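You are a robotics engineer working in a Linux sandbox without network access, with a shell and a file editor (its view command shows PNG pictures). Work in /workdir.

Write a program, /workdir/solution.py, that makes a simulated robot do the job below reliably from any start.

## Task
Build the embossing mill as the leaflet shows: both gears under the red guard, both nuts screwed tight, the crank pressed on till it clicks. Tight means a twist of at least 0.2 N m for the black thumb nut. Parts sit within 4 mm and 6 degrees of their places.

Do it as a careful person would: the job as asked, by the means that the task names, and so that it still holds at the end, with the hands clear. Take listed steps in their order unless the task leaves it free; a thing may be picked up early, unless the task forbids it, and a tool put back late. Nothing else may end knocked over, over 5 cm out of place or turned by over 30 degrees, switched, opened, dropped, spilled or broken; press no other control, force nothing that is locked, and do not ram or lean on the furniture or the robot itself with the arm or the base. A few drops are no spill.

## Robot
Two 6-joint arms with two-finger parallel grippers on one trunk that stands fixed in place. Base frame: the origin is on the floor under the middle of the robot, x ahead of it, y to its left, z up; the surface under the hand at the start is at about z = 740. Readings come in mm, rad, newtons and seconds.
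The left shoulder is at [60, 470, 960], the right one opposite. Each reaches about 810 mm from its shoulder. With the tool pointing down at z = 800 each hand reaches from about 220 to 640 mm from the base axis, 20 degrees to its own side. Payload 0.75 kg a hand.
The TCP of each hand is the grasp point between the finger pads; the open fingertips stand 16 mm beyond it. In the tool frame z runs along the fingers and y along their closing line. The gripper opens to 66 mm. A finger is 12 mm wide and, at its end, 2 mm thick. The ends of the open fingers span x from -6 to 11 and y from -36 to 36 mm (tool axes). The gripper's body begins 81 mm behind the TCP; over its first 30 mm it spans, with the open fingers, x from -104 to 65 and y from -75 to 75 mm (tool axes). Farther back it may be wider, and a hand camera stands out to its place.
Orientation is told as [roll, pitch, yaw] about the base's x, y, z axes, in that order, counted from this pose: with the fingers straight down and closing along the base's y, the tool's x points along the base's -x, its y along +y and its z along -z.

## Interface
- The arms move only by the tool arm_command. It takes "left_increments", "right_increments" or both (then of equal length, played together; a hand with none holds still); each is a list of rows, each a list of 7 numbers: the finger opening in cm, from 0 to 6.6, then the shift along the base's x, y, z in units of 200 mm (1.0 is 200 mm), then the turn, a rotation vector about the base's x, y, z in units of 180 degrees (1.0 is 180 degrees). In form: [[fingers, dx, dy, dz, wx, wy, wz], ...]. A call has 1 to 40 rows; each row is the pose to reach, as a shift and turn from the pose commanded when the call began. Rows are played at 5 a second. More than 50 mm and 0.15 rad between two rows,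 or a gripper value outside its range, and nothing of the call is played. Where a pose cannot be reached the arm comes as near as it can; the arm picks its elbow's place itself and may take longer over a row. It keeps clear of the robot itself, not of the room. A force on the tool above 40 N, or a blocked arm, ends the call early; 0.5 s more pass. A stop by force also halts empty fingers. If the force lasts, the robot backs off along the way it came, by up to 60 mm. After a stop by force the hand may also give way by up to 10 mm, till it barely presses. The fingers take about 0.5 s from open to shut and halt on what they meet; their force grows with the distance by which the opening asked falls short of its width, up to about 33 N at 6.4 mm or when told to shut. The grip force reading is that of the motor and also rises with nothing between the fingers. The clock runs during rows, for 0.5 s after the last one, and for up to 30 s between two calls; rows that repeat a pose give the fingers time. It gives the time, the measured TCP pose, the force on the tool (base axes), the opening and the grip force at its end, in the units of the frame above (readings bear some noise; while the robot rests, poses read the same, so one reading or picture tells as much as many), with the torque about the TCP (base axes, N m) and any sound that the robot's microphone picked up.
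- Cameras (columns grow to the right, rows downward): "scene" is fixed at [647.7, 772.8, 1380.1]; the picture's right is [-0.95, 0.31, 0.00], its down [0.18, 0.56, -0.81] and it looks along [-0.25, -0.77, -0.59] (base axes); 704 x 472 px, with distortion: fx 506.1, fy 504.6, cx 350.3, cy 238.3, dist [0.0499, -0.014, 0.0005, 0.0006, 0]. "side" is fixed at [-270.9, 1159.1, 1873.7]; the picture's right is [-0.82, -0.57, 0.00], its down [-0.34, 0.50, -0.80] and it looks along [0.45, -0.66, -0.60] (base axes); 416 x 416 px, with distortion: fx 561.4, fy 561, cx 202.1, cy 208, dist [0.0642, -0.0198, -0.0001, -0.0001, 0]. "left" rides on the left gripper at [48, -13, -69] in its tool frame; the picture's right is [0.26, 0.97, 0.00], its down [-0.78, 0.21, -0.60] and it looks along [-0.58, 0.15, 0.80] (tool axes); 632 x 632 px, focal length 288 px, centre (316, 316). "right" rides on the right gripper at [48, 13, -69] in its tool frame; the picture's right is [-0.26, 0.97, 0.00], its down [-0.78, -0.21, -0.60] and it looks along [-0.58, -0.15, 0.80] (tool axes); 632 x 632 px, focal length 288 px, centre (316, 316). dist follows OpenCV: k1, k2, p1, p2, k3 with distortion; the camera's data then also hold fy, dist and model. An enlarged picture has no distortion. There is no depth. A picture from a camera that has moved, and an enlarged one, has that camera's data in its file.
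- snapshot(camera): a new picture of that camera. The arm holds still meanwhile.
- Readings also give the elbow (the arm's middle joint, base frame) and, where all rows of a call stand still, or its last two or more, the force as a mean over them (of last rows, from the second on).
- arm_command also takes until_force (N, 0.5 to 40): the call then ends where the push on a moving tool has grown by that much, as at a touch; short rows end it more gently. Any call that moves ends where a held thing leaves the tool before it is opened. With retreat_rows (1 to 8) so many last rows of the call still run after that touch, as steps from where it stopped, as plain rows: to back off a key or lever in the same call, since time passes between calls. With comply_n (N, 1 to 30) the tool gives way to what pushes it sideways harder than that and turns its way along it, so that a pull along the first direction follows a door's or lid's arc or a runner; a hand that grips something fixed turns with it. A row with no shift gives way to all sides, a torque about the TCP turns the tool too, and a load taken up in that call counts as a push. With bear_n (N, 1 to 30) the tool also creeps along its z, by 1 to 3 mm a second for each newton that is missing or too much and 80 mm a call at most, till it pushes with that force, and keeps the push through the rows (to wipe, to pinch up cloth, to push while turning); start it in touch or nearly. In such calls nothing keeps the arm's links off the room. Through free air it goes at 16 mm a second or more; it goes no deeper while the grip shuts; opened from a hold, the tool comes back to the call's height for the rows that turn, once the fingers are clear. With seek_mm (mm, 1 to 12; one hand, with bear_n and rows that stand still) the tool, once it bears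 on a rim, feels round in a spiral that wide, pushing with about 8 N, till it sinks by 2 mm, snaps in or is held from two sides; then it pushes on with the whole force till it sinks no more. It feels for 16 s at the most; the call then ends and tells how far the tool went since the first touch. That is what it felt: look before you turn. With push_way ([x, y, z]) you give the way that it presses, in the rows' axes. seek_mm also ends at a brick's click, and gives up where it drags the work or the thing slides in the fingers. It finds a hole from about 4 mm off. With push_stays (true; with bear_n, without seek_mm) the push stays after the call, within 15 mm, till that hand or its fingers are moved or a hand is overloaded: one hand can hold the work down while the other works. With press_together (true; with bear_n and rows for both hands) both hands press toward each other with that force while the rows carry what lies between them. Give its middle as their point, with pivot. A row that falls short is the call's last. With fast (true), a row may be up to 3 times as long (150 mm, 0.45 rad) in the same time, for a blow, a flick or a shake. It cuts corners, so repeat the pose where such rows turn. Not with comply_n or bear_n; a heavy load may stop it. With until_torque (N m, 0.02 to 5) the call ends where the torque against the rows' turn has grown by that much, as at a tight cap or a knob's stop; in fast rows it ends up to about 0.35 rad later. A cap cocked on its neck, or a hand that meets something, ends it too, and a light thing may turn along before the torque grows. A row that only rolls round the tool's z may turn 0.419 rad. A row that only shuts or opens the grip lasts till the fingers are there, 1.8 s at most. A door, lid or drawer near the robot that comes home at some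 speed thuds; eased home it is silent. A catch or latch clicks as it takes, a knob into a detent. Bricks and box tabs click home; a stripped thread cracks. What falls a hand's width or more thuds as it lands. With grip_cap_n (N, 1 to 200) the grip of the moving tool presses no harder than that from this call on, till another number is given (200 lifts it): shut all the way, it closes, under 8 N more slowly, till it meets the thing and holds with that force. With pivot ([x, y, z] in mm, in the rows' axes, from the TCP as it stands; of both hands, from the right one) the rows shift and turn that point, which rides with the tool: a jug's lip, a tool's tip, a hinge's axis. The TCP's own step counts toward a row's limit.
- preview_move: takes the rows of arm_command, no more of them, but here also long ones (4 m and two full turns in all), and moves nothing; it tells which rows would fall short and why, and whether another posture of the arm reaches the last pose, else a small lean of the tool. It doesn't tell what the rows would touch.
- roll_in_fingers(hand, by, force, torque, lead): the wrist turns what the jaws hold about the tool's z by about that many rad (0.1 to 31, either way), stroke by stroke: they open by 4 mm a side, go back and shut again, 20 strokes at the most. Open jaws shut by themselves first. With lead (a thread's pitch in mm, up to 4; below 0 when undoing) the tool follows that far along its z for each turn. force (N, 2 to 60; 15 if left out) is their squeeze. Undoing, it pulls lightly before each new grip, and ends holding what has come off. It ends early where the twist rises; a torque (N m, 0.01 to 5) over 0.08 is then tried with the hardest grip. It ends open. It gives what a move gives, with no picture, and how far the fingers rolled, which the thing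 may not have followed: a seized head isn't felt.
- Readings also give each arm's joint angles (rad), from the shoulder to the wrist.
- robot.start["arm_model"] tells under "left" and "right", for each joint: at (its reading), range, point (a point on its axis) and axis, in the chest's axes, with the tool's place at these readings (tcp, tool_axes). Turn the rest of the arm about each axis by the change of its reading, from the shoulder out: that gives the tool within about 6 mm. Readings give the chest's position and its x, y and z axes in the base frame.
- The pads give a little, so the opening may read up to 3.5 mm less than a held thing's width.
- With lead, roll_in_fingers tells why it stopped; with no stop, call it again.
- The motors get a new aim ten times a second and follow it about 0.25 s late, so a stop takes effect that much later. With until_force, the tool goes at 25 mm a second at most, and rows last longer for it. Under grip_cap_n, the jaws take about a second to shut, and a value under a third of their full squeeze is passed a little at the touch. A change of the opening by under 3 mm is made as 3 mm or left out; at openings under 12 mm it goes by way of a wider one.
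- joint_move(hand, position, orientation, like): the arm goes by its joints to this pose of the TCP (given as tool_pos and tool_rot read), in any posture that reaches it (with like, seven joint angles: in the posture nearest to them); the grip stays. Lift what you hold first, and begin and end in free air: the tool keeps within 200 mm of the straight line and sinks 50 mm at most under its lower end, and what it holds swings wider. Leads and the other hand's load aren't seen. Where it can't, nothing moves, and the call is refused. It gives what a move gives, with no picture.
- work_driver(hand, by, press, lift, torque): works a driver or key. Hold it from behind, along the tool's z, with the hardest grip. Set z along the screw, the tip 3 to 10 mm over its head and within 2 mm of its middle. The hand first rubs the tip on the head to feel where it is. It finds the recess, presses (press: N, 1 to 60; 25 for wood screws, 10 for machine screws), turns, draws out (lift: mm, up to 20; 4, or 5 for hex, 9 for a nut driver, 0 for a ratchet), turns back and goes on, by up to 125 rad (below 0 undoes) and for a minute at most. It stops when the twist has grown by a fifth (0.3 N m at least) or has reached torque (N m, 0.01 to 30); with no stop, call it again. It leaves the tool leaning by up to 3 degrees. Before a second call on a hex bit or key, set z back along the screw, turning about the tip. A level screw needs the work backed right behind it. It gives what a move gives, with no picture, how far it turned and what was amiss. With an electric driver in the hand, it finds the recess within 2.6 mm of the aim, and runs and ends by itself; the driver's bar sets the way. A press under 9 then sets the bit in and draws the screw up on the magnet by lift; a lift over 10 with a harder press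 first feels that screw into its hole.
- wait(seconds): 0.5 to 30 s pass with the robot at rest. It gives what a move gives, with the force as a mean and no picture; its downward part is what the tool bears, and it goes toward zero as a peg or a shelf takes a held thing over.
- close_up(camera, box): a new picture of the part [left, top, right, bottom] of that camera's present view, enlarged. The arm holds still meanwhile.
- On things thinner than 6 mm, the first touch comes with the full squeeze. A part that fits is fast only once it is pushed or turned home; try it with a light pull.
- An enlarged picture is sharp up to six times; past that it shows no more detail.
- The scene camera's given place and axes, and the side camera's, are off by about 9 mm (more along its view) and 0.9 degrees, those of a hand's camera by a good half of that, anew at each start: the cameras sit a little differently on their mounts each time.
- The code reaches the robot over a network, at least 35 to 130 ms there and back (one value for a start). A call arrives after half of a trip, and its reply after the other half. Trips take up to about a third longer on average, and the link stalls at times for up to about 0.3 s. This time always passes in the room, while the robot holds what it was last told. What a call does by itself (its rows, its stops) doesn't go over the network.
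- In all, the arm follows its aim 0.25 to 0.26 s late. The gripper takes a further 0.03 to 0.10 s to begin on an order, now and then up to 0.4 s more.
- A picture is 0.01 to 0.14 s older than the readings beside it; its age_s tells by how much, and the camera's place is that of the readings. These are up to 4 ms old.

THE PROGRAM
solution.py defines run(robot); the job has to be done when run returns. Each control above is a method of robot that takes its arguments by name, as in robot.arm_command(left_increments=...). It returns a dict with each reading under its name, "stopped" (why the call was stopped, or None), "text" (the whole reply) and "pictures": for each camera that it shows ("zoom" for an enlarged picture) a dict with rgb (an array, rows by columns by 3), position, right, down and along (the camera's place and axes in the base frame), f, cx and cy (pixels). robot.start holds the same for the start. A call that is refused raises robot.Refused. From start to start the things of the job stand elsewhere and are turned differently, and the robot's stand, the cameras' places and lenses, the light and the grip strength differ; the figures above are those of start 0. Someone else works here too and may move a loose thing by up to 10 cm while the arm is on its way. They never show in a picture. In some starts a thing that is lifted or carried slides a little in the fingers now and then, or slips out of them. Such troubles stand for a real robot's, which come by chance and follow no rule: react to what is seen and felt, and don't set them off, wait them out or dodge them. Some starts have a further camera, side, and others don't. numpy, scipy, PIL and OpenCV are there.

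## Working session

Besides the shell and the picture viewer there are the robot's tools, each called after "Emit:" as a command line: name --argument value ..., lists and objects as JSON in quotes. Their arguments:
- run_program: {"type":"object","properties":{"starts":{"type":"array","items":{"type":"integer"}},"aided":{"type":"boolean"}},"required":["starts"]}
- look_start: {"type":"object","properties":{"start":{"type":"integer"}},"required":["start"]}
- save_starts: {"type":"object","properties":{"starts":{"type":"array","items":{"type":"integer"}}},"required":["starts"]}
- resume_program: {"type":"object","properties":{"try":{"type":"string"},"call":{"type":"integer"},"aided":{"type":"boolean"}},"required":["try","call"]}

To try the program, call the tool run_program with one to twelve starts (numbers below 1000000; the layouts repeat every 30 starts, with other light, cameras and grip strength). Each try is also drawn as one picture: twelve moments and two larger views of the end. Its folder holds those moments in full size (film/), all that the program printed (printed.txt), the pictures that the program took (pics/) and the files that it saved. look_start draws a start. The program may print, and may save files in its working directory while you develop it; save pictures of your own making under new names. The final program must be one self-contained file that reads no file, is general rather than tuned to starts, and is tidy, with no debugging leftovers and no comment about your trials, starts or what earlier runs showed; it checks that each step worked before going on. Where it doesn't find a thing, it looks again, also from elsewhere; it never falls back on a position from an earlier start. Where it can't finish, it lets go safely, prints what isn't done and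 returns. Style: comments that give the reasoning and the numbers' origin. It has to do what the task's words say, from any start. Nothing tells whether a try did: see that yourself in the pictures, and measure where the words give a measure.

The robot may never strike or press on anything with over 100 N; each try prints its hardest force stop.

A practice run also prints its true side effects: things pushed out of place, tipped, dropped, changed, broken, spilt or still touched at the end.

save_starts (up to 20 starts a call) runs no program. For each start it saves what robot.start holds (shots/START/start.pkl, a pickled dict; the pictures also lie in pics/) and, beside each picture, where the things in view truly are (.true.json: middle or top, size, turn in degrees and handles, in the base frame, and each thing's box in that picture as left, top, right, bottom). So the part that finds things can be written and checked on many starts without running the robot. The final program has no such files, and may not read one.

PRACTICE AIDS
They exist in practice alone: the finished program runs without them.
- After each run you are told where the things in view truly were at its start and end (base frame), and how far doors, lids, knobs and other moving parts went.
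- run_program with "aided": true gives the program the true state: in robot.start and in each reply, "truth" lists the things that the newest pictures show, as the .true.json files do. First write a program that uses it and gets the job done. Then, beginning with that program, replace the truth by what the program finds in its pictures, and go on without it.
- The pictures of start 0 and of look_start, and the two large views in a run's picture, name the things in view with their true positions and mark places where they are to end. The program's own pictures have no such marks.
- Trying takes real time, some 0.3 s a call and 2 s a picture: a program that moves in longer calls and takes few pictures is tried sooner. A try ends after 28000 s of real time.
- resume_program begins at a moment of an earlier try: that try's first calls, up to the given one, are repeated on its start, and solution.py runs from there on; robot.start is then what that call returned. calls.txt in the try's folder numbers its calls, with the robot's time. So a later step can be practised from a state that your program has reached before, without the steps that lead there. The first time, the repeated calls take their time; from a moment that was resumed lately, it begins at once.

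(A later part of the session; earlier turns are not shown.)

View /tmp/a.png

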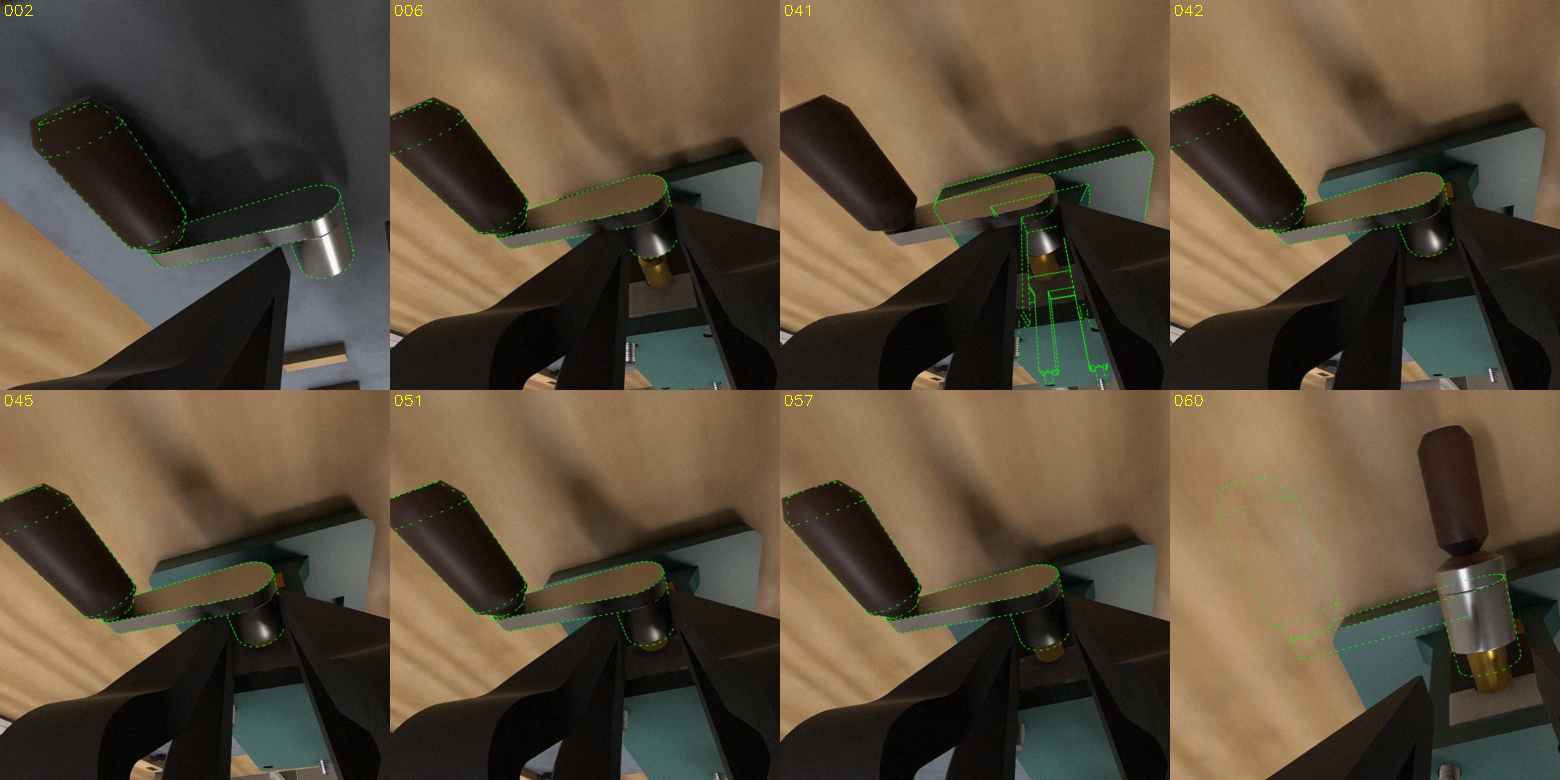

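```bash
cd /workdir && ls && wc -l src/*.py dev/x_*.py
```

```text
dev
pics
runs
shots
solution.py
src
start0
   106 src/a_geometry.py
   156 src/b_shapes.py
   101 src/c_models.py
   164 src/d_vision.py
   211 src/e_arm.py
   120 src/f_calibration.py
   150 src/g_kinds.py
   100 src/h_room.py
   149 src/i_planning.py
    72 src/j_seeing.py
    70 src/k_dragging.py
   240 src/l_hands.py
   130 src/m_fitting.py
    66 dev/x_asm1.py
    43 dev/x_cal.py
    91 dev/x_common.py
    33 dev/x_drag.py
    14 dev/x_noise.py
    24 dev/x_step.py
  2040 total
```

```bash
cd /workdir && cat src/a_geometry.py src/b_shapes.py src/c_models.py
```

```text
import itertools

import cv2
import numpy as np
from scipy.spatial.transform import Rotation

cv2.setNumThreads(1)

# ----------------------------------------------------------------------------------------
# Poses. All lengths are mm, all angles rad. A pose is a 4 x 4 matrix; a small change of a
# pose is six numbers (shift, then turn about the pose's own origin) in the outer frame's axes.
# ----------------------------------------------------------------------------------------

DEG = np.pi / 180
TABLE_Z = 740.0
UP = np.array([0.0, 0.0, 1.0])


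def rot_x(a):
    c, s = np.cos(a), np.sin(a)
    return np.array([[1, 0, 0], [0, c, -s], [0, s, c]])


def rot_y(a):
    c, s = np.cos(a), np.sin(a)
    return np.array([[c, 0, s], [0, 1, 0], [-s, 0, c]])


def rot_z(a):
    c, s = np.cos(a), np.sin(a)
    return np.array([[c, -s, 0], [s, c, 0], [0, 0, 1]])


def rot_exp(w):
    return cv2.Rodrigues(np.asarray(w, float))[0]


def rot_log(R):
    return Rotation.from_matrix(R).as_rotvec()


def pose(p=(0, 0, 0), R=None):
    T = np.eye(4)
    T[:3, 3] = p
    if R is not None:
        T[:3, :3] = R
    return T


def inv(T):
    return pose(-T[:3, :3].T @ T[:3, 3], T[:3, :3].T)


def apply(T, P):
    return np.asarray(P, float) @ T[:3, :3].T + T[:3, 3]


def apply_each(poses, point):
    return poses[..., :3, :3] @ np.asarray(point, float) + poses[..., :3, 3]


def nudge(T, d):
    return pose(T[:3, 3] + d[:3], rot_exp(d[3:]) @ T[:3, :3])


def shifted(T, d):
    return pose(T[:3, 3] + d, T[:3, :3])


def change(A, B):
    """The six numbers that take pose A to pose B."""
    return np.r_[B[:3, 3] - A[:3, 3], rot_log(B[:3, :3] @ A[:3, :3].T)]


def norm(v):
    return float(np.linalg.norm(v))


def unit(v):
    v = np.asarray(v, float)
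    return v / np.maximum(np.linalg.norm(v, axis=-1, keepdims=True), 1e-12)


def skew(v):
    return np.array([[0, -v[2], v[1]], [v[2], 0, -v[0]], [-v[1], v[0], 0]])


def wrap(a):
    return (a + np.pi) % (2 * np.pi) - np.pi


def spread(mm, deg):
    """Covariance of a pose from standard deviations (one number or one for each axis)."""
    return np.diag(np.r_[np.broadcast_to(mm, 3), np.broadcast_to(deg, 3) * DEG] ** 2)


def carry(arm):
    """Maps a small change of one pose to that of a pose fixed to it, `arm` away."""
    A = np.eye(6)
    A[:3, 3:] = -skew(arm)
    return A


def turned(R):
    """Maps a small change of a pose into axes turned by R."""
    return np.kron(np.eye(2), R)
# ----------------------------------------------------------------------------------------
# Shapes. A thing is a union of convex solids less some convex cuts. The same shape gives the
# edges that are looked for in pictures, hides what lies behind it, and keeps the hands away.
# ----------------------------------------------------------------------------------------

class Solid:
    """The convex body between two matching polygons."""

    def __init__(self, first, second, edges=True):
        self.corners = np.vstack([first, second]).astype(float)
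        self.edges = edges
        a, b = np.split(self.corners, 2)
        a2, b2 = np.roll(a, -1, 0), np.roll(b, -1, 0)
        normals = unit(np.vstack([np.cross(b2 - a, b - a2), np.cross(a, a2).sum(0), np.cross(b, b2).sum(0)]))
        middles = np.vstack([(a + a2 + b + b2) / 4, a.mean(0), b.mean(0)])
        self.normals = normals * np.sign(((middles - self.corners.mean(0)) * normals).sum(1))[:, None]
        self.offsets = (self.corners @ self.normals.T).max(0)

    def edge_list(self):
        """(corner, corner, face, face) for each edge."""
        k = len(self.corners) // 2
        for i in range(k):
            j = (i + 1) % k
            yield from ((i, j, i, k), (k + i, k + j, i, k + 1), (j, k + j, i, j))


def prism(outline, axis, low, high, edges=True):
    """The outline, given in the two other axes in rising order, drawn out along `axis`."""
    outline = np.asarray(outline, float)
    return Solid(np.insert(outline, axis, low, 1), np.insert(outline, axis, high, 1), edges)


def box(x, y, z, edges=True):
    return prism([(x[0], y[0]), (x[1], y[0]), (x[1], y[1]), (x[0], y[1])], 2, *z, edges)


def circle(r, centre=(0, 0), sides=24, first=0.0, last=None):
    if last is None:
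        a = np.arange(sides) * 2 * np.pi / sides
    else:
        a = np.linspace(first, last, sides + 1)
    return np.c_[np.cos(a), np.sin(a)] * r + centre


def cone(r_low, r_high, axis, low, high, centre=(0, 0), sides=24):
    return Solid(np.insert(circle(r_low, centre, sides), axis, low, 1),
                 np.insert(circle(r_high, centre, sides), axis, high, 1))


def rounded(x, y, r):
    corners = ((x[1] - r, y[1] - r), (x[0] + r, y[1] - r), (x[0] + r, y[0] + r), (x[1] - r, y[0] + r))
    return np.vstack([circle(r, c, 4, i * np.pi / 2, (i + 1) * np.pi / 2) for i, c in enumerate(corners)])


class Shape:
    def __init__(self, solids, cuts=(), step=2.5):
        self.solids, self.cuts = list(solids), list(cuts)
        bodies = self.solids + self.cuts
        self.normals = np.vstack([s.normals for s in bodies]).astype(np.float32)
        self.offsets = np.concatenate([s.offsets for s in bodies]).astype(np.float32)
        self.starts = np.cumsum([0] + [len(s.offsets) for s in bodies])[:-1]
        self.corners = np.vstack([s.corners for s in self.solids])
        self.low, self.high = self.corners.min(0), self.corners.max(0)
        self.middle = (self.low + self.high) / 2
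        self.radius = np.linalg.norm(self.corners - self.middle, axis=1).max()
        self._sample_edges(bodies, step)
        self._sample_skin()

    def distance(self, P):
        """How far points lie outside the shape (below 0: inside); too small off its corners."""
        d = np.maximum.reduceat(self.normals @ P.T.astype(np.float32) - self.offsets[:, None], self.starts)
        n = len(self.solids)
        out = d[:n].min(0)
        return np.maximum(out, -d[n:].min(0)) if self.cuts else out

    def hides(self, P, eye, grow=0.0):
        """Which of the points cannot be seen from `eye` for this shape, made `grow` thicker."""
        at = self.normals @ P.T.astype(np.float32) - self.offsets[:, None] - np.float32(grow)
        rate = self.normals @ (eye - P).T.astype(np.float32)
        rate[rate == 0] = 1e-9
        t = -at / rate
        enter = np.maximum.reduceat(np.where(rate < 0, t, 0), self.starts).clip(0, None)
        leave = np.minimum.reduceat(np.where(rate > 0, t, 1), self.starts).clip(None, 1)
        n = len(self.solids)
        hit = enter[:n] < leave[:n]
        for c in range(n, len(self.starts)):
            hit &= ~((enter[c] <= enter[:n] + 1e-3) & (leave[c] >= leave[:n] - 1e-3))
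        return hit.any(0)

    def _sample_edges(self, bodies, step):
        ends, share, faces = [], [], []
        first = 0
        for body in bodies:
            owed = 0.5
            for i, j, f, g in body.edge_list() if body.edges else ():
                length = norm(body.corners[i] - body.corners[j]) / step
                n = int(length + owed) if length < 1 else round(length)
                owed = (length + owed) % 1 if length < 1 else owed
                for k in range(n):
                    ends.append((first + i, first + j))
                    share.append((k + 0.5) / n)
                    faces.append((body.normals[f], body.normals[g]))
            first += len(body.corners)
        ends, share = np.array(ends, int).reshape(-1, 2), np.array(share)[:, None]
        faces = np.array(faces).reshape(-1, 2, 3)
        corners = np.vstack([s.corners for s in bodies])
        a, b = corners[ends[:, 0]], corners[ends[:, 1]]
        P, along = a + (b - a) * share, unit(b - a)
        # A small ring round each sample tells a real edge from a seam between two solids.
        angle = (np.arange(16) + 0.37) * np.pi / 8
        ring = (faces[:, 0, None] * np.cos(angle)[:, None]
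                + np.cross(along, faces[:, 0])[:, None] * np.sin(angle)[:, None])
        free = np.array([self.distance(P + 0.3 * ring[:, k]) > 0 for k in range(16)]).T
        count = free.sum(1)
        smooth = (faces[:, 0] * faces[:, 1]).sum(1) > np.cos(32 * DEG)
        keep = np.where(smooth, count >= 8, (count >= 2) & (count <= 14) & (abs(count - 8) >= 2))
        self.points, self.along, self.faces = P[keep], along[keep], faces[keep]
        self.smooth, self.convex = smooth[keep], count[keep] > 8
        self.outward = unit((ring * free[..., None]).sum(1))[keep]
        self.ends, self.share = ends[keep], share[keep]

    def _sample_skin(self):
        """Points on the surface, about 5 mm apart, for tests of clearance."""
        P = [self.corners]
        for body in self.solids:
            a, b = np.split(body.corners, 2)
            k = len(a)
            for i in range(k):
                j = (i + 1) % k
                quads = [(a[i], a[j], b[i], b[j])] + [(e[i], e[j], e.mean(0), e.mean(0)) for e in (a, b)]
                for p, q, r, s in quads:
                    u = np.linspace(0, 1, int(max(norm(q - p), norm(s - r)) / 4) + 2)[:, None, None]
                    v = np.linspace(0, 1, int(max(norm(r - p), norm(s - q)) / 4) + 2)[None, :, None]
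                    P.append(((p + (q - p) * u) * (1 - v) + (r + (s - r) * u) * v).reshape(-1, 3))
        P = np.vstack(P)
        P = P[np.sort(np.unique(np.floor(P / 5 + 0.13), axis=0, return_index=True)[1])]
        self.skin = P[np.abs(self.distance(P)) < 0.3]

    def visible_edges(self, eye):
        """Indices of the edge samples that show from `eye` (in the shape's own frame)."""
        facing = np.einsum('nkd,nd->nk', self.faces, eye - self.points) > 0
        index = np.flatnonzero(np.where(self.smooth, facing[:, 0] != facing[:, 1], True))
        return index[~self.hides(self.points[index] + 0.25 * self.outward[index], eye)]


class Wire:
    """Straight edges alone, all of them in view."""

    def __init__(self, segments, step=1.5):
        points = [np.linspace(a, b, int(norm(np.subtract(a, b)) / step) + 2)[1:-1] for a, b in segments]
        self.points = np.vstack(points)
        self.along = np.vstack([[unit(p[-1] - p[0])] * len(p) for p in points])
        self.middle, self.radius = np.zeros(3), np.linalg.norm(self.points, axis=1).max()

    def visible_edges(self, eye):
        return np.arange(len(self.points))
# ----------------------------------------------------------------------------------------
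# The kit and the hand. All sizes are measured from close-up pictures, to about 0.2 mm.
# The mill's frame has its origin on the table midway between the posts, x along the rollers
# toward the crank and z up. Each part's frame has the mill's axes when the part is in place.
# ----------------------------------------------------------------------------------------

POST_X, POST_TOP, SLOT_FLOOR = 44.0, 99.3, 35.4
DECK_Z, SOCKET_FLOOR = 16.7, 5.3
STUD_Y, STUD_TOP, PIN_TOP = 18.0, 115.8, 106.5


def base_shape():
    solids = [prism(rounded((-84, 64), (-72, 72), 8.3), 2, 0, DECK_Z)]
    cuts = [box((-76.1, -56.6), (-25.2, 25.2), (SOCKET_FLOOR, DECK_Z))]
    for s in (1, -1):
        x = sorted((s * 37.3, s * 50.7))
        solids.append(prism([(-33.4, DECK_Z), (33.4, DECK_Z), (23.9, SLOT_FLOOR), (-23.9, SLOT_FLOOR)], 0, *x))
        cuts.append(box((-12, 12), sorted((s * 42.9, s * 57.0)), (SOCKET_FLOOR, DECK_Z)))
        for t in (1, -1):
            post = [(11.5, SLOT_FLOOR), (23.9, SLOT_FLOOR), (23.9, 98), (22.9, POST_TOP), (12.5, POST_TOP), (11.5, 98)]
            solids.append(prism(np.multiply(post, (t, 1)), 0, *x))
            top, centre = STUD_TOP if s == t else PIN_TOP, (s * POST_X, t * STUD_Y)
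            solids += [cone(2.9, 2.9, 2, POST_TOP, top - 1.8, centre, 12), cone(2.9, 2, 2, top - 1.8, top, centre, 12)]
    return Shape(solids, cuts, 3.0)


def bearing_shape(height, grooves):
    z = (-height / 2, height / 2)
    solids = [box((-7.55, 7.55), (-11, 11), z)] + [box(x, (-15, 15), z) for x in ((-10.4, -7.55), (7.55, 10.4))]
    cuts = [prism(circle(6.2, (0, 0), 10, 0, -s * np.pi) + (0, s * z[1]), 0, -10.4, 10.4) for s in grooves]
    return Shape(solids, cuts, 1.4)


def roller_shape(end):
    """The gear's teeth show no steady edge, so it only takes up room."""
    return Shape([cone(15, 15, 0, -30.2, 30.2, sides=32), cone(14.2, 15, 0, -31, -30.2, sides=32),
                  cone(15, 14.2, 0, 30.2, 31, sides=32), cone(6, 6, 0, -59, -31), cone(6, 6, 0, 31, end),
                  prism(circle(16.6), 0, -67, -59, edges=False)], (), 2.0)


def crank_shape():
    """The origin is the bore's mouth; the arm points along -z."""
    knob = (0, -48.5)
    arm = np.vstack([circle(10, (0, 0), 8, 0, np.pi), circle(7.2, knob, 8, np.pi, 2 * np.pi)])
    return Shape([cone(10, 10, 0, 0, 17.7), prism(arm, 0, 17.7, 23.6), cone(6, 10, 0, 23.6, 29, knob),
                  cone(10, 10, 0, 29, 56.5, knob), cone(10, 6, 0, 56.5, 62, knob)], [cone(6.2, 6.2, 0, 0, 12)], 2.0)


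SHAPES = {
    'base': base_shape(),
    'bronze': bearing_shape(14, [1]),
    'spacer': bearing_shape(31, [1, -1]),
    'white': bearing_shape(18, [-1]),
    'steel': roller_shape(55),
    'brass': roller_shape(73),
    'plate': Shape([prism(rounded((-54, 54), (-25, 25), 3), 2, -4, 4)],
                   [cone(3.55, 3.55, 2, -4, 4, (s * POST_X, t * STUD_Y), 16) for s in (1, -1) for t in (1, -1)], 2.0),
    'nut': Shape([cone(12.7, 12.7, 2, -3.2, 6, sides=32), cone(12.7, 12, 2, 6, 7, sides=32),
                  prism(circle(9), 2, -7, -3.2, edges=False)], (), 1.2),
    'guard': Shape([box((-9.4, 9.4), (-25, 25), (0, 99))], [box((-6.4, 9.4), (-22.1, 22.1), (0, 96.2))], 2.5),
    'table': Shape([box((-29, 29), (-22, 22), (52.8, 60)), box((-11.6, 11.6), (-6.75, 6.75), (0, 52.8))], (), 2.0),
    'crank': crank_shape(),
}

TIP_Z, TIP_X = 16.5, 2.9        # the middle of the fingertips in the tool frame
FULL_GAP = 66.0


def finger_inside(z):
    """The inner faces part toward the hand, so a flat-sided thing is pinched by the tips."""
    return 0.103 * (TIP_Z - z)


def finger_shape(side):
    def section(x_low, x_high, y_out, z):
        y_in = finger_inside(z)
        return [(x_low, side * y_in, z), (x_high, side * y_in, z), (x_high, side * y_out, z), (x_low, side * y_out, z)]

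    sections = [section(-2, 7.8, 1.2, TIP_Z), section(-20.5, 17.7, 25.5, -35), section(-25, 28, 28, -47),
                section(-26, 32, 28, -58), section(-21, 27, 28, -81)]
    return Shape([Solid(a, b) for a, b in zip(sections, sections[1:])], (), 4.0)


def finger_edges():
    """The straight edges of the open fingers' inner faces, their windows and their backs."""
    segments = []
    for side in (1, -1):
        def at(x, z, back=0.0):
            return x, side * (FULL_GAP / 2 + 0.05 + 0.014 * x + finger_inside(z) + back), z

        front, rear, window = at(7.84, TIP_Z), at(-2.03, TIP_Z), at(1.44, -1.06)
        segments += [(front, rear), (rear, at(-24.36, -46)), (front, at(16.71, -30)),
                     (at(7.84, TIP_Z, 1.11), at(16.71, -30, 18.25)), (window, at(-16.75, -52)), (window, at(9.09, -40))]
    return Wire(segments)


FINGERS = {side: finger_shape(side) for side in (1, -1)}
FINGER_EDGES = finger_edges()
# The rail, the motor and wrist, the block on the far side, and the hand camera on its stalk.
PALM = Shape([box((-24, 30), (-75, 75), (-104, -80)), box((-32, 30), (-32, 32), (-222, -104)),
              box((-105, -32), (-24, 24), (-140, -96)), box((30, 66), (-26, 26), (-94, -66))], (), 6.0)
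```

```bash
cd /workdir && cat src/d_vision.py src/e_arm.py
```

```text
# ----------------------------------------------------------------------------------------
# Pictures: fitting the edges of a shape to one picture. Poses here are in the camera's frame
# (x to the picture's right, y down, z along the view).
# ----------------------------------------------------------------------------------------

class Picture:
    """An undistorted picture with its lens data."""

    def __init__(self, rgb, f, cx, cy):
        self.rgb, self.f = rgb, float(f)
        self.centre = np.array([cx, cy]) - 0.5      # the given centre counts from a pixel's corner
        self.size = np.array(rgb.shape[1::-1])
        self._levels = {}

    def level(self, shrink):
        """The picture made smaller, in logarithms so that edges in dark parts count as well."""
        if shrink not in self._levels:
            image = self.rgb.astype(np.float32)
            if shrink > 1:
                image = cv2.resize(image, None, fx=1 / shrink, fy=1 / shrink, interpolation=cv2.INTER_AREA)
            self._levels[shrink] = np.log(cv2.GaussianBlur(image, (0, 0), 0.8 if shrink == 1 else 0.5) + 25)
        return self._levels[shrink]

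    def project(self, P):
        return P[..., :2] / np.maximum(P[..., 2:], 1.0) * self.f + self.centre

    def rays(self, uv):
        uv = (np.asarray(uv, float) - self.centre) / self.f
        return np.concatenate([uv, np.ones_like(uv[..., :1])], -1)

    def holds(self, uv, border=0):
        return ((uv >= border) & (uv <= self.size - 1 - border)).all(-1)

    def edge_strength(self, uv, normal, reach, shrink):
        """Colour change across each edge sample, at -reach to +reach small pixels from it."""
        steps = np.arange(-reach - 1, reach + 2)[None, :, None]
        line = ((uv + 0.5) / shrink - 0.5)[:, None] + normal[:, None] * steps
        side = (normal[:, ::-1] * (1.5, -1.5))[:, None]
        image = self.level(shrink)
        rows = [cv2.remap(image, (line + k * side).astype(np.float32), None, cv2.INTER_LINEAR,
                          borderMode=cv2.BORDER_REPLICATE) for k in (-1, 0, 1)]
        mean = sum(rows) / 3
        across = np.linalg.norm(mean[:, 2:] - mean[:, :-2], axis=2) / 2
        lengthwise = np.linalg.norm(rows[2] - rows[0], axis=2)[:, 1:-1] / 3
        return across, lengthwise


def outline(shape, T, picture, blockers=()):
    """The edge samples in view: indices, points in the camera's frame, pixels and normals."""
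    index = shape.visible_edges(inv(T)[:3, 3])
    P = apply(T, shape.points[index])
    keep = (P[:, 2] > 15) & picture.holds(picture.project(P), 3)
    for other, place, grow in blockers:
        if keep.any():
            back = inv(place)
            keep[keep] = ~other.hides(apply(back, P[keep]), back[:3, 3], grow)
    along = shape.along[index] @ T[:3, :3].T
    flat = along[:, :2] - P[:, :2] / P[:, 2:] * along[:, 2:]
    keep &= np.linalg.norm(flat, axis=1) > 0.2
    P, flat = P[keep], unit(flat[keep])
    return index[keep], P, picture.project(P), flat[:, ::-1] * (1, -1)


def edge_candidates(picture, uv, normal, reach, shrink):
    """The three clearest edges near each sample: offsets in pixels, and how sure each is."""
    across, lengthwise = picture.edge_strength(uv, normal, reach, shrink)
    left, mid, right = across[:, :-2], across[:, 1:-1], across[:, 2:]
    # 0.03 is the log change per pixel of wood grain and soft shadows; real edges are well above.
    sure = (mid ** 2 - 2 * lengthwise[:, 1:-1] ** 2).clip(0, None) / (mid ** 2 + 0.03 ** 2)
    sure = np.where((mid >= left) & (mid > right), sure * (0.6 + 0.4 * mid / (mid.max(1, keepdims=True) + 1e-9)), 0)
    offset = np.arange(-reach + 1, reach) + ((left - right) / np.minimum(2 * (left - 2 * mid + right), -1e-9)).clip(-1, 1)
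    best = np.argsort(-sure, axis=1)[:, :3]
    return np.take_along_axis(offset, best, 1) * shrink, np.take_along_axis(sure, best, 1)


class Fit:
    """A pose found in a picture: `info` is what the picture alone tells (inverse covariance)."""

    def __init__(self, T, info, score, count):
        self.T, self.info, self.score, self.count = T, info, score, count


def fit_edges(shape, T, picture, prior, cov, blockers=(), reach_mm=3.0):
    """Moves the shape from T till its edges lie on the picture's, held lightly to `prior`."""
    scale = picture.f / max(apply(T, shape.middle)[2], 30.0)
    held = np.linalg.inv(cov)
    finest = max(1.0, 0.12 * scale)
    sigma = max(reach_mm * scale / 2, finest)
    fit = Fit(T, np.zeros((6, 6)), 0.0, 0)
    last = 0
    while last < 2:
        last += sigma <= finest
        shrink = 4 if sigma > 10 else 2 if sigma > 4 or scale > 9 else 1
        index, P, uv, normal = outline(shape, T, picture, blockers)
        if len(index) < 8:
            return Fit(T, np.zeros((6, 6)), 0.0, 0)
        offset, sure = edge_candidates(picture, uv, normal, int(2.5 * sigma / shrink) + 3, shrink)
        push = np.c_[normal, -(normal * P[:, :2]).sum(1) / P[:, 2]] * (picture.f / P[:, 2:])
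        J = np.c_[push, np.cross(P - T[:3, 3], push)]
        start, d = change(prior, T), np.zeros(6)
        for _ in range(4):
            miss = offset - (J @ d)[:, None]
            near = sure * np.exp(-0.5 * (miss / sigma) ** 2)
            weight = near * near.max(1, keepdims=True) / (near.sum(1, keepdims=True) + 1e-9)
            # Neighbouring samples err alike, so each counts as a third of one.
            weight = weight / (3 * sigma ** 2)
            info = (J * weight.sum(1)[:, None]).T @ J
            d = np.linalg.solve(info + held, J.T @ (weight * offset).sum(1) - held @ start)
        T = nudge(T, d)
        fit = Fit(T, info, float(near.max(1).mean()), len(index))
        sigma = max(sigma * 0.6, finest)
    return fit


class EdgeMap:
    """For each pixel of a part of a picture, how well an edge of each of 12 directions fits."""

    def __init__(self, picture, centre, half, shrink):
        self.shrink = shrink
        n = int(half / shrink) + 1
        self.corner = np.round((centre + 0.5) / shrink - 0.5).astype(int) - n
        M = np.float32([[1, 0, -self.corner[0]], [0, 1, -self.corner[1]]])
        image = cv2.warpAffine(picture.level(shrink), M, (2 * n + 1, 2 * n + 1), borderMode=cv2.BORDER_REPLICATE)
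        gx, gy = (cv2.Scharr(image, -1, *d) / 32 for d in ((1, 0), (0, 1)))
        xx, yy, xy = (gx * gx).sum(2), (gy * gy).sum(2), (gx * gy).sum(2)
        angle = np.arctan2(2 * xy, xx - yy)
        energy = np.hypot(xx - yy, 2 * xy)
        crest = energy / (cv2.dilate(energy, np.ones((3, 3))) + 1e-9)
        strength = energy / (energy + 0.045 ** 2) * crest
        self.maps = np.empty((12,) + energy.shape, np.float32)
        for k in range(12):
            match = strength * np.exp(5 * (np.cos(angle - k * np.pi / 6) - 1))
            self.maps[k] = cv2.GaussianBlur(cv2.dilate(match, np.ones((2, 2))), (0, 0), 0.8)
        self.maps -= 0.5 * self.maps.mean(0)

    def scan(self, uv, normal, reach):
        """Mean fit of the samples for every shift up to `reach` small pixels."""
        cell = np.round((uv + 0.5) / self.shrink).astype(int) - self.corner - reach
        turn = np.round(np.arctan2(normal[:, 1], normal[:, 0]) * 12 / np.pi).astype(int) % 12
        windows = np.lib.stride_tricks.sliding_window_view(self.maps, (2 * reach + 1,) * 2, (1, 2))
        ok = ((cell >= 0) & (cell < windows.shape[1])).all(1)
        return windows[turn[ok], cell[ok, 1], cell[ok, 0]].sum(0) / max(len(uv), 1)


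def search(shape, guesses, picture, reach_mm, blockers=(), keep=3):
    """Slides each guessed pose over the picture; gives the best few as (match, pose)."""
    middle = np.mean([apply(T, shape.middle) for T in guesses], 0)
    scale = picture.f / max(middle[2], 30.0)
    # The shape is matched at about 25 to 50 small pixels from its middle to its rim.
    shrink = int(np.clip(round(scale * min(shape.radius / 24, 1.6)), 1, 8))
    reach = int(reach_mm * scale / shrink) + 1
    edges = EdgeMap(picture, picture.project(middle), min((1.5 * shape.radius + reach_mm + 8) * scale, 900), shrink)
    found = []
    for T in guesses:
        _, _, uv, normal = outline(shape, T, picture, blockers)
        if len(uv) < 8:
            continue
        thin = slice(None, None, len(uv) // 130 + 1)
        match = edges.scan(uv[thin], normal[thin], reach)
        v, u = np.unravel_index(match.argmax(), match.shape)
        at = apply(T, shape.middle)
        R = rot_exp(np.cross(unit(at), unit(picture.rays(picture.project(at) + np.array([u - reach, v - reach]) * shrink))))
        found.append((float(match[v, u]), pose(R=R) @ T))
    return sorted(found, key=lambda m: -m[0])[:keep]
# ----------------------------------------------------------------------------------------
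# One arm: its linkage, what its readings get wrong, and its moves.
# ----------------------------------------------------------------------------------------

REAL_JOINTS = [0, 1, 3, 4, 5, 6]            # the third of the seven readings is a fixed joint
UPPER_ARM = np.array([59.5, 0, 300.0])      # link lengths as in robot.start["arm_model"]
FOREARM, HAND_LENGTH = 300.0, 199.8
DOWN = np.diag([-1.0, 1.0, -1.0])           # the tool's axes at roll, pitch and yaw 0


class Linkage:
    def __init__(self, name, start):
        model = start['arm_model'][name]
        self.sign = -1 if name == 'left' else 1
        self.shoulder = np.add(start['chest position'], model['point'][1]).round()
        self.low, self.high = np.array(model['range'])[REAL_JOINTS].T

    def frames(self, q):
        """The tool's pose, with each joint's axis and a point on it."""
        s = self.sign
        R1 = rot_z(s * q[0])
        R2 = R1 @ rot_y(q[1])
        R3 = R2 @ rot_y(q[2])
        R4 = R3 @ rot_z(s * q[3])
        R6 = R4 @ rot_y(q[4]) @ rot_z(s * q[5])
        elbow = self.shoulder + R2 @ UPPER_ARM
        wrist = elbow + FOREARM * R3[:, 2]
        axes = np.array([s * UP, R1[:, 1], R1[:, 1], s * R3[:, 2], R4[:, 1], s * R6[:, 2]])
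        points = np.array([self.shoulder, self.shoulder, elbow, wrist, wrist, wrist])
        return pose(wrist + HAND_LENGTH * R6[:, 2], R6), axes, points

    def forward(self, q):
        return self.frames(q)[0]

    def jacobian(self, q):
        T, axes, points = self.frames(q)
        return np.c_[np.cross(axes, T[:3, 3] - points), axes].T

    def inverse(self, T):
        """Joint angles (elbow up) for one pose or a stack of them; nan where it is too far."""
        R, w = T[..., :3, :3], T[..., :3, 3] - HAND_LENGTH * T[..., :3, 2] - self.shoulder
        upper, offset = norm(UPPER_ARM), np.arctan2(UPPER_ARM[0], UPPER_ARM[2])
        cosine = ((w * w).sum(-1) - upper ** 2 - FOREARM ** 2) / (2 * upper * FOREARM)
        bend = np.arccos(np.where(abs(cosine) <= 1, cosine, np.nan))
        heading = np.arctan2(w[..., 1], w[..., 0])
        lift = (np.arctan2(np.hypot(w[..., 0], w[..., 1]), w[..., 2]) - offset
                - np.arctan2(FOREARM * np.sin(bend), upper + FOREARM * np.cos(bend)))
        pitch = lift + bend + offset
        c, s = np.cos(heading), np.sin(heading)
        forearm = np.stack([np.stack([c * np.cos(pitch), s * np.cos(pitch), -np.sin(pitch)], -1),
                            np.stack([-s, c, 0 * c], -1),
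                            np.stack([c * np.sin(pitch), s * np.sin(pitch), np.cos(pitch)], -1)], -2)
        M = forearm @ R
        return np.stack([self.sign * heading, lift, bend + offset, self.sign * np.arctan2(M[..., 1, 2], M[..., 0, 2]),
                         np.arccos(M[..., 2, 2].clip(-1, 1)), self.sign * np.arctan2(M[..., 2, 1], -M[..., 2, 0])], -1)


# The joints' springiness (N m per rad), from how far the tool gives under known pushes.
STIFFNESS = np.array([170.0, 300.0, 500.0, 100.0, 300.0, 30.0])
# What the readings get wrong, as standard deviations over many pictures of a standing thing:
# six joint zeros (rad), the shoulder's place (mm) and its lean about x and y (rad).
READING_ERRORS = np.array([0.015, 0.007, 0.007, 0.065, 0.04, 0.035, 8, 8, 2, 0.006, 0.006])
ENCODER_NOISE = 0.0006          # rad: 4096 counts a turn, read to three decimals
ROW_MM, ROW_RAD = 46.0, 0.14    # just under the limits between two rows


def read_pose(position, angles):
    return pose(position, Rotation.from_euler('xyz', angles).as_matrix() @ DOWN)


def camera_pose(data):
    return pose(data['position'], Rotation.from_matrix(np.c_[data['right'], data['down'], data['along']]).as_matrix())


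class Arm(Linkage):
    def __init__(self, robot, name):
        super().__init__(name, robot.start)
        self.robot, self.name = robot, name
        self.errors = np.zeros(11)
        self.held = self.hold = None    # the thing in the fingers, and its pose in the tool's frame
        self.resistance = np.zeros(3)   # N, a force on the tool that the next move has to overcome
        self.opening = FULL_GAP         # the opening that is asked for
        self.trim = np.zeros(6)         # what the model of the joints' lag has missed of late
        self.read(robot.start)
        self.aim = self.q - self.lag(self.q, 0)
        read = read_pose(robot.start[name + '_tool_pos'], robot.start[name + '_tool_rot'])
        self.told_mount = inv(read) @ camera_pose(robot.start['pictures'][name])
        self.told_mount[:3, 3] = (48, 13 * self.sign, -69)
        self.mount = self.told_mount

    def read(self, reply):
        self.q = np.array(reply[self.name + '_joint angles'])[REAL_JOINTS]
        self.gap = reply[self.name + '_finger_gap']
        self.force = np.array(reply[self.name + '_wrist_force'])
        self.reply = reply
        return reply

    # --- where the hand truly is ---

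    def footing(self, errors):
        R = rot_x(errors[9]) @ rot_y(errors[10])
        return pose(self.shoulder + errors[6:9] - R @ self.shoulder, R)

    def tool(self, q=None, errors=None):
        """The tool's true pose at these joint readings."""
        errors = self.errors if errors is None else errors
        return self.footing(errors) @ self.forward((self.q if q is None else q) + errors[:6])

    def solve(self, T):
        """The joint readings at which the tool truly has this pose (or these poses)."""
        q = self.inverse(inv(self.footing(self.errors)) @ T) - self.errors[:6]
        q[..., 5] = wrap(q[..., 5])
        return q

    # --- moving ---

    def lag(self, q, way):
        """Reading minus command for joints at rest after moving `way` (-1 to 1 for each).

        The numbers are fitted to free moves: a sag with the weight on each joint, and a band
        of friction that the joint has to be pulled across whenever it turns round.
        """
        T, axes, points = self.frames(q)
        elbow, wrist = points[2], points[3]
        masses = ((0.8, 0.35 * self.shoulder + 0.65 * elbow, 1), (0.73, 0.475 * elbow + 0.525 * wrist, 2),
                  (0.715, apply(T, (-7, 0, -117)), 5))
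        own = sum(np.cross(at - points, -9.81e-3 * kg * UP) * (np.arange(6) <= last)[:, None] for kg, at, last in masses)
        own = (own * axes).sum(1)
        load = self.resistance - UP * (self.held.kind.weight if self.held else 0.0)
        held = (np.cross(T[:3, 3] - points, load / 1000) * axes).sum(1)
        sag = np.array([0, 2.75 + 3.3 * own[1], 6, 13 * own[3], 0, 0]) / 1000 + held / STIFFNESS
        band = np.array([2.7, 10.0 + 1.8 * (own[1] + held[1]), 6.5, 2.5, 4.2, 3.0]) / 1000
        return sag - band * way + self.trim

    def play(self, aims, **options):
        """Sends joint commands as rows. Gives the reason of a stop, or None."""
        for first in range(0, len(aims), 40):
            start = self.forward(self.aim)
            steps = [change(start, self.forward(aim)) for aim in aims[first:first + 40]]
            rows = [[self.opening / 10, *(d[:3] / 200), *(d[3:] / np.pi)] for d in steps]
            reply = self.read(self.robot.arm_command(**{self.name + '_increments': rows}, **options))
            self.aim = aims[first:first + 40][-1]
            if reply['stopped']:
                self.aim = self.q.copy()
                return reply['stopped']
        return None

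    def row_size(self, a, b):
        """How many rows it takes at the least from one joint command to the next."""
        d = change(self.forward(a), self.forward(b))
        return max(norm(d[:3]) / ROW_MM, norm(d[3:]) / ROW_RAD, abs(b - a).max() / 0.2)

    def follow(self, path, hold=2, fast=False, **options):
        """Goes through these joint readings, a row for each, leading each joint by its lag."""
        aims, at, way = [], self.q, np.zeros(6)
        for q in path:
            moves = abs(q - at) > 0.001
            way, at = np.where(moves, np.sign(q - at), way), np.where(moves, q, at)
            aim = (q - self.lag(q, way)).clip(self.low + 0.02, self.high - 0.02)
            before = aims[-1] if aims else self.aim
            size = sum(self.row_size(before + (aim - before) * t, before + (aim - before) * (t + 0.5)) for t in (0, 0.5))
            n = int(size / (3 if fast else 1) * 1.05) + 1
            aims += [before + (aim - before) * (k + 1) / n for k in range(n)]
        # A joint left at the edge of its band would creep on, so the command ends in the middle.
        aims += [aims[-1]] * hold + [path[-1] - self.lag(path[-1], 0)]
        self.way = way
        return self.play(aims, fast=fast, **options)

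    def swing(self, goals, fast=False):
        """Goes by the joints through these readings, easing in and out."""
        stops = [self.q] + list(goals)
        knots = np.r_[0, np.cumsum([sum(self.row_size(a + (b - a) * t, a + (b - a) * (t + 0.25)) for t in np.arange(4) / 4)
                                    for a, b in zip(stops, stops[1:])])]
        n = int(knots[-1] / (2.2 if fast else 0.8)) + 2
        t = np.arange(1, n + 1) / n
        along = knots[-1] * (t - 0.04 * np.sin(2 * np.pi * t))
        return self.follow(np.array([np.interp(along, knots, column) for column in np.transpose(stops)]).T, fast=fast)

    def line(self, T, step_mm=15.0, start=None):
        """Joint readings along the straight line to pose T."""
        start = self.tool() if start is None else start
        d = change(start, T)
        n = int(max(norm(d[:3]) / step_mm, norm(d[3:]) / 0.1)) + 1
        path = self.solve(np.array([nudge(start, d * (k + 1) / n) for k in range(n)]))
        path[:, 5] = self.q[5] + np.cumsum(wrap(np.diff(np.r_[self.q[5], path[:, 5]])))
        return path

    def settle(self, T, mm, tries=2):
        """Goes straight to T, and steps again till the readings are that near. Gives the miss."""
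        for _ in range(tries):
            stopped = self.follow(self.line(T))
            miss = change(self.tool(), T)
            note('settle', miss[:3], miss[3:] / DEG, (self.q - self.solve(T)) * 1000, stopped or '')
            if stopped or (norm(miss[:3]) < mm and norm(miss[3:]) < 0.01 * mm):
                break
        return miss

    def grip(self, opening, **options):
        self.opening = opening
        return self.play([self.aim] * 2, **options)

    def rest(self):
        """Sets the command anew to where the arm is: stops and feeling moves leave it unknown."""
        self.jump(self.q - self.lag(self.q, 0))

    def jump(self, aim):
        """Lets the robot go by its own path to a joint command."""
        self.aim, T = aim, self.forward(aim)
        angles = Rotation.from_matrix(T[:3, :3] @ DOWN).as_euler('xyz')
        self.read(self.robot.joint_move(hand=self.name, position=list(T[:3, 3]), orientation=list(angles),
                                        like=list(np.insert(self.aim, 2, 0))))
```

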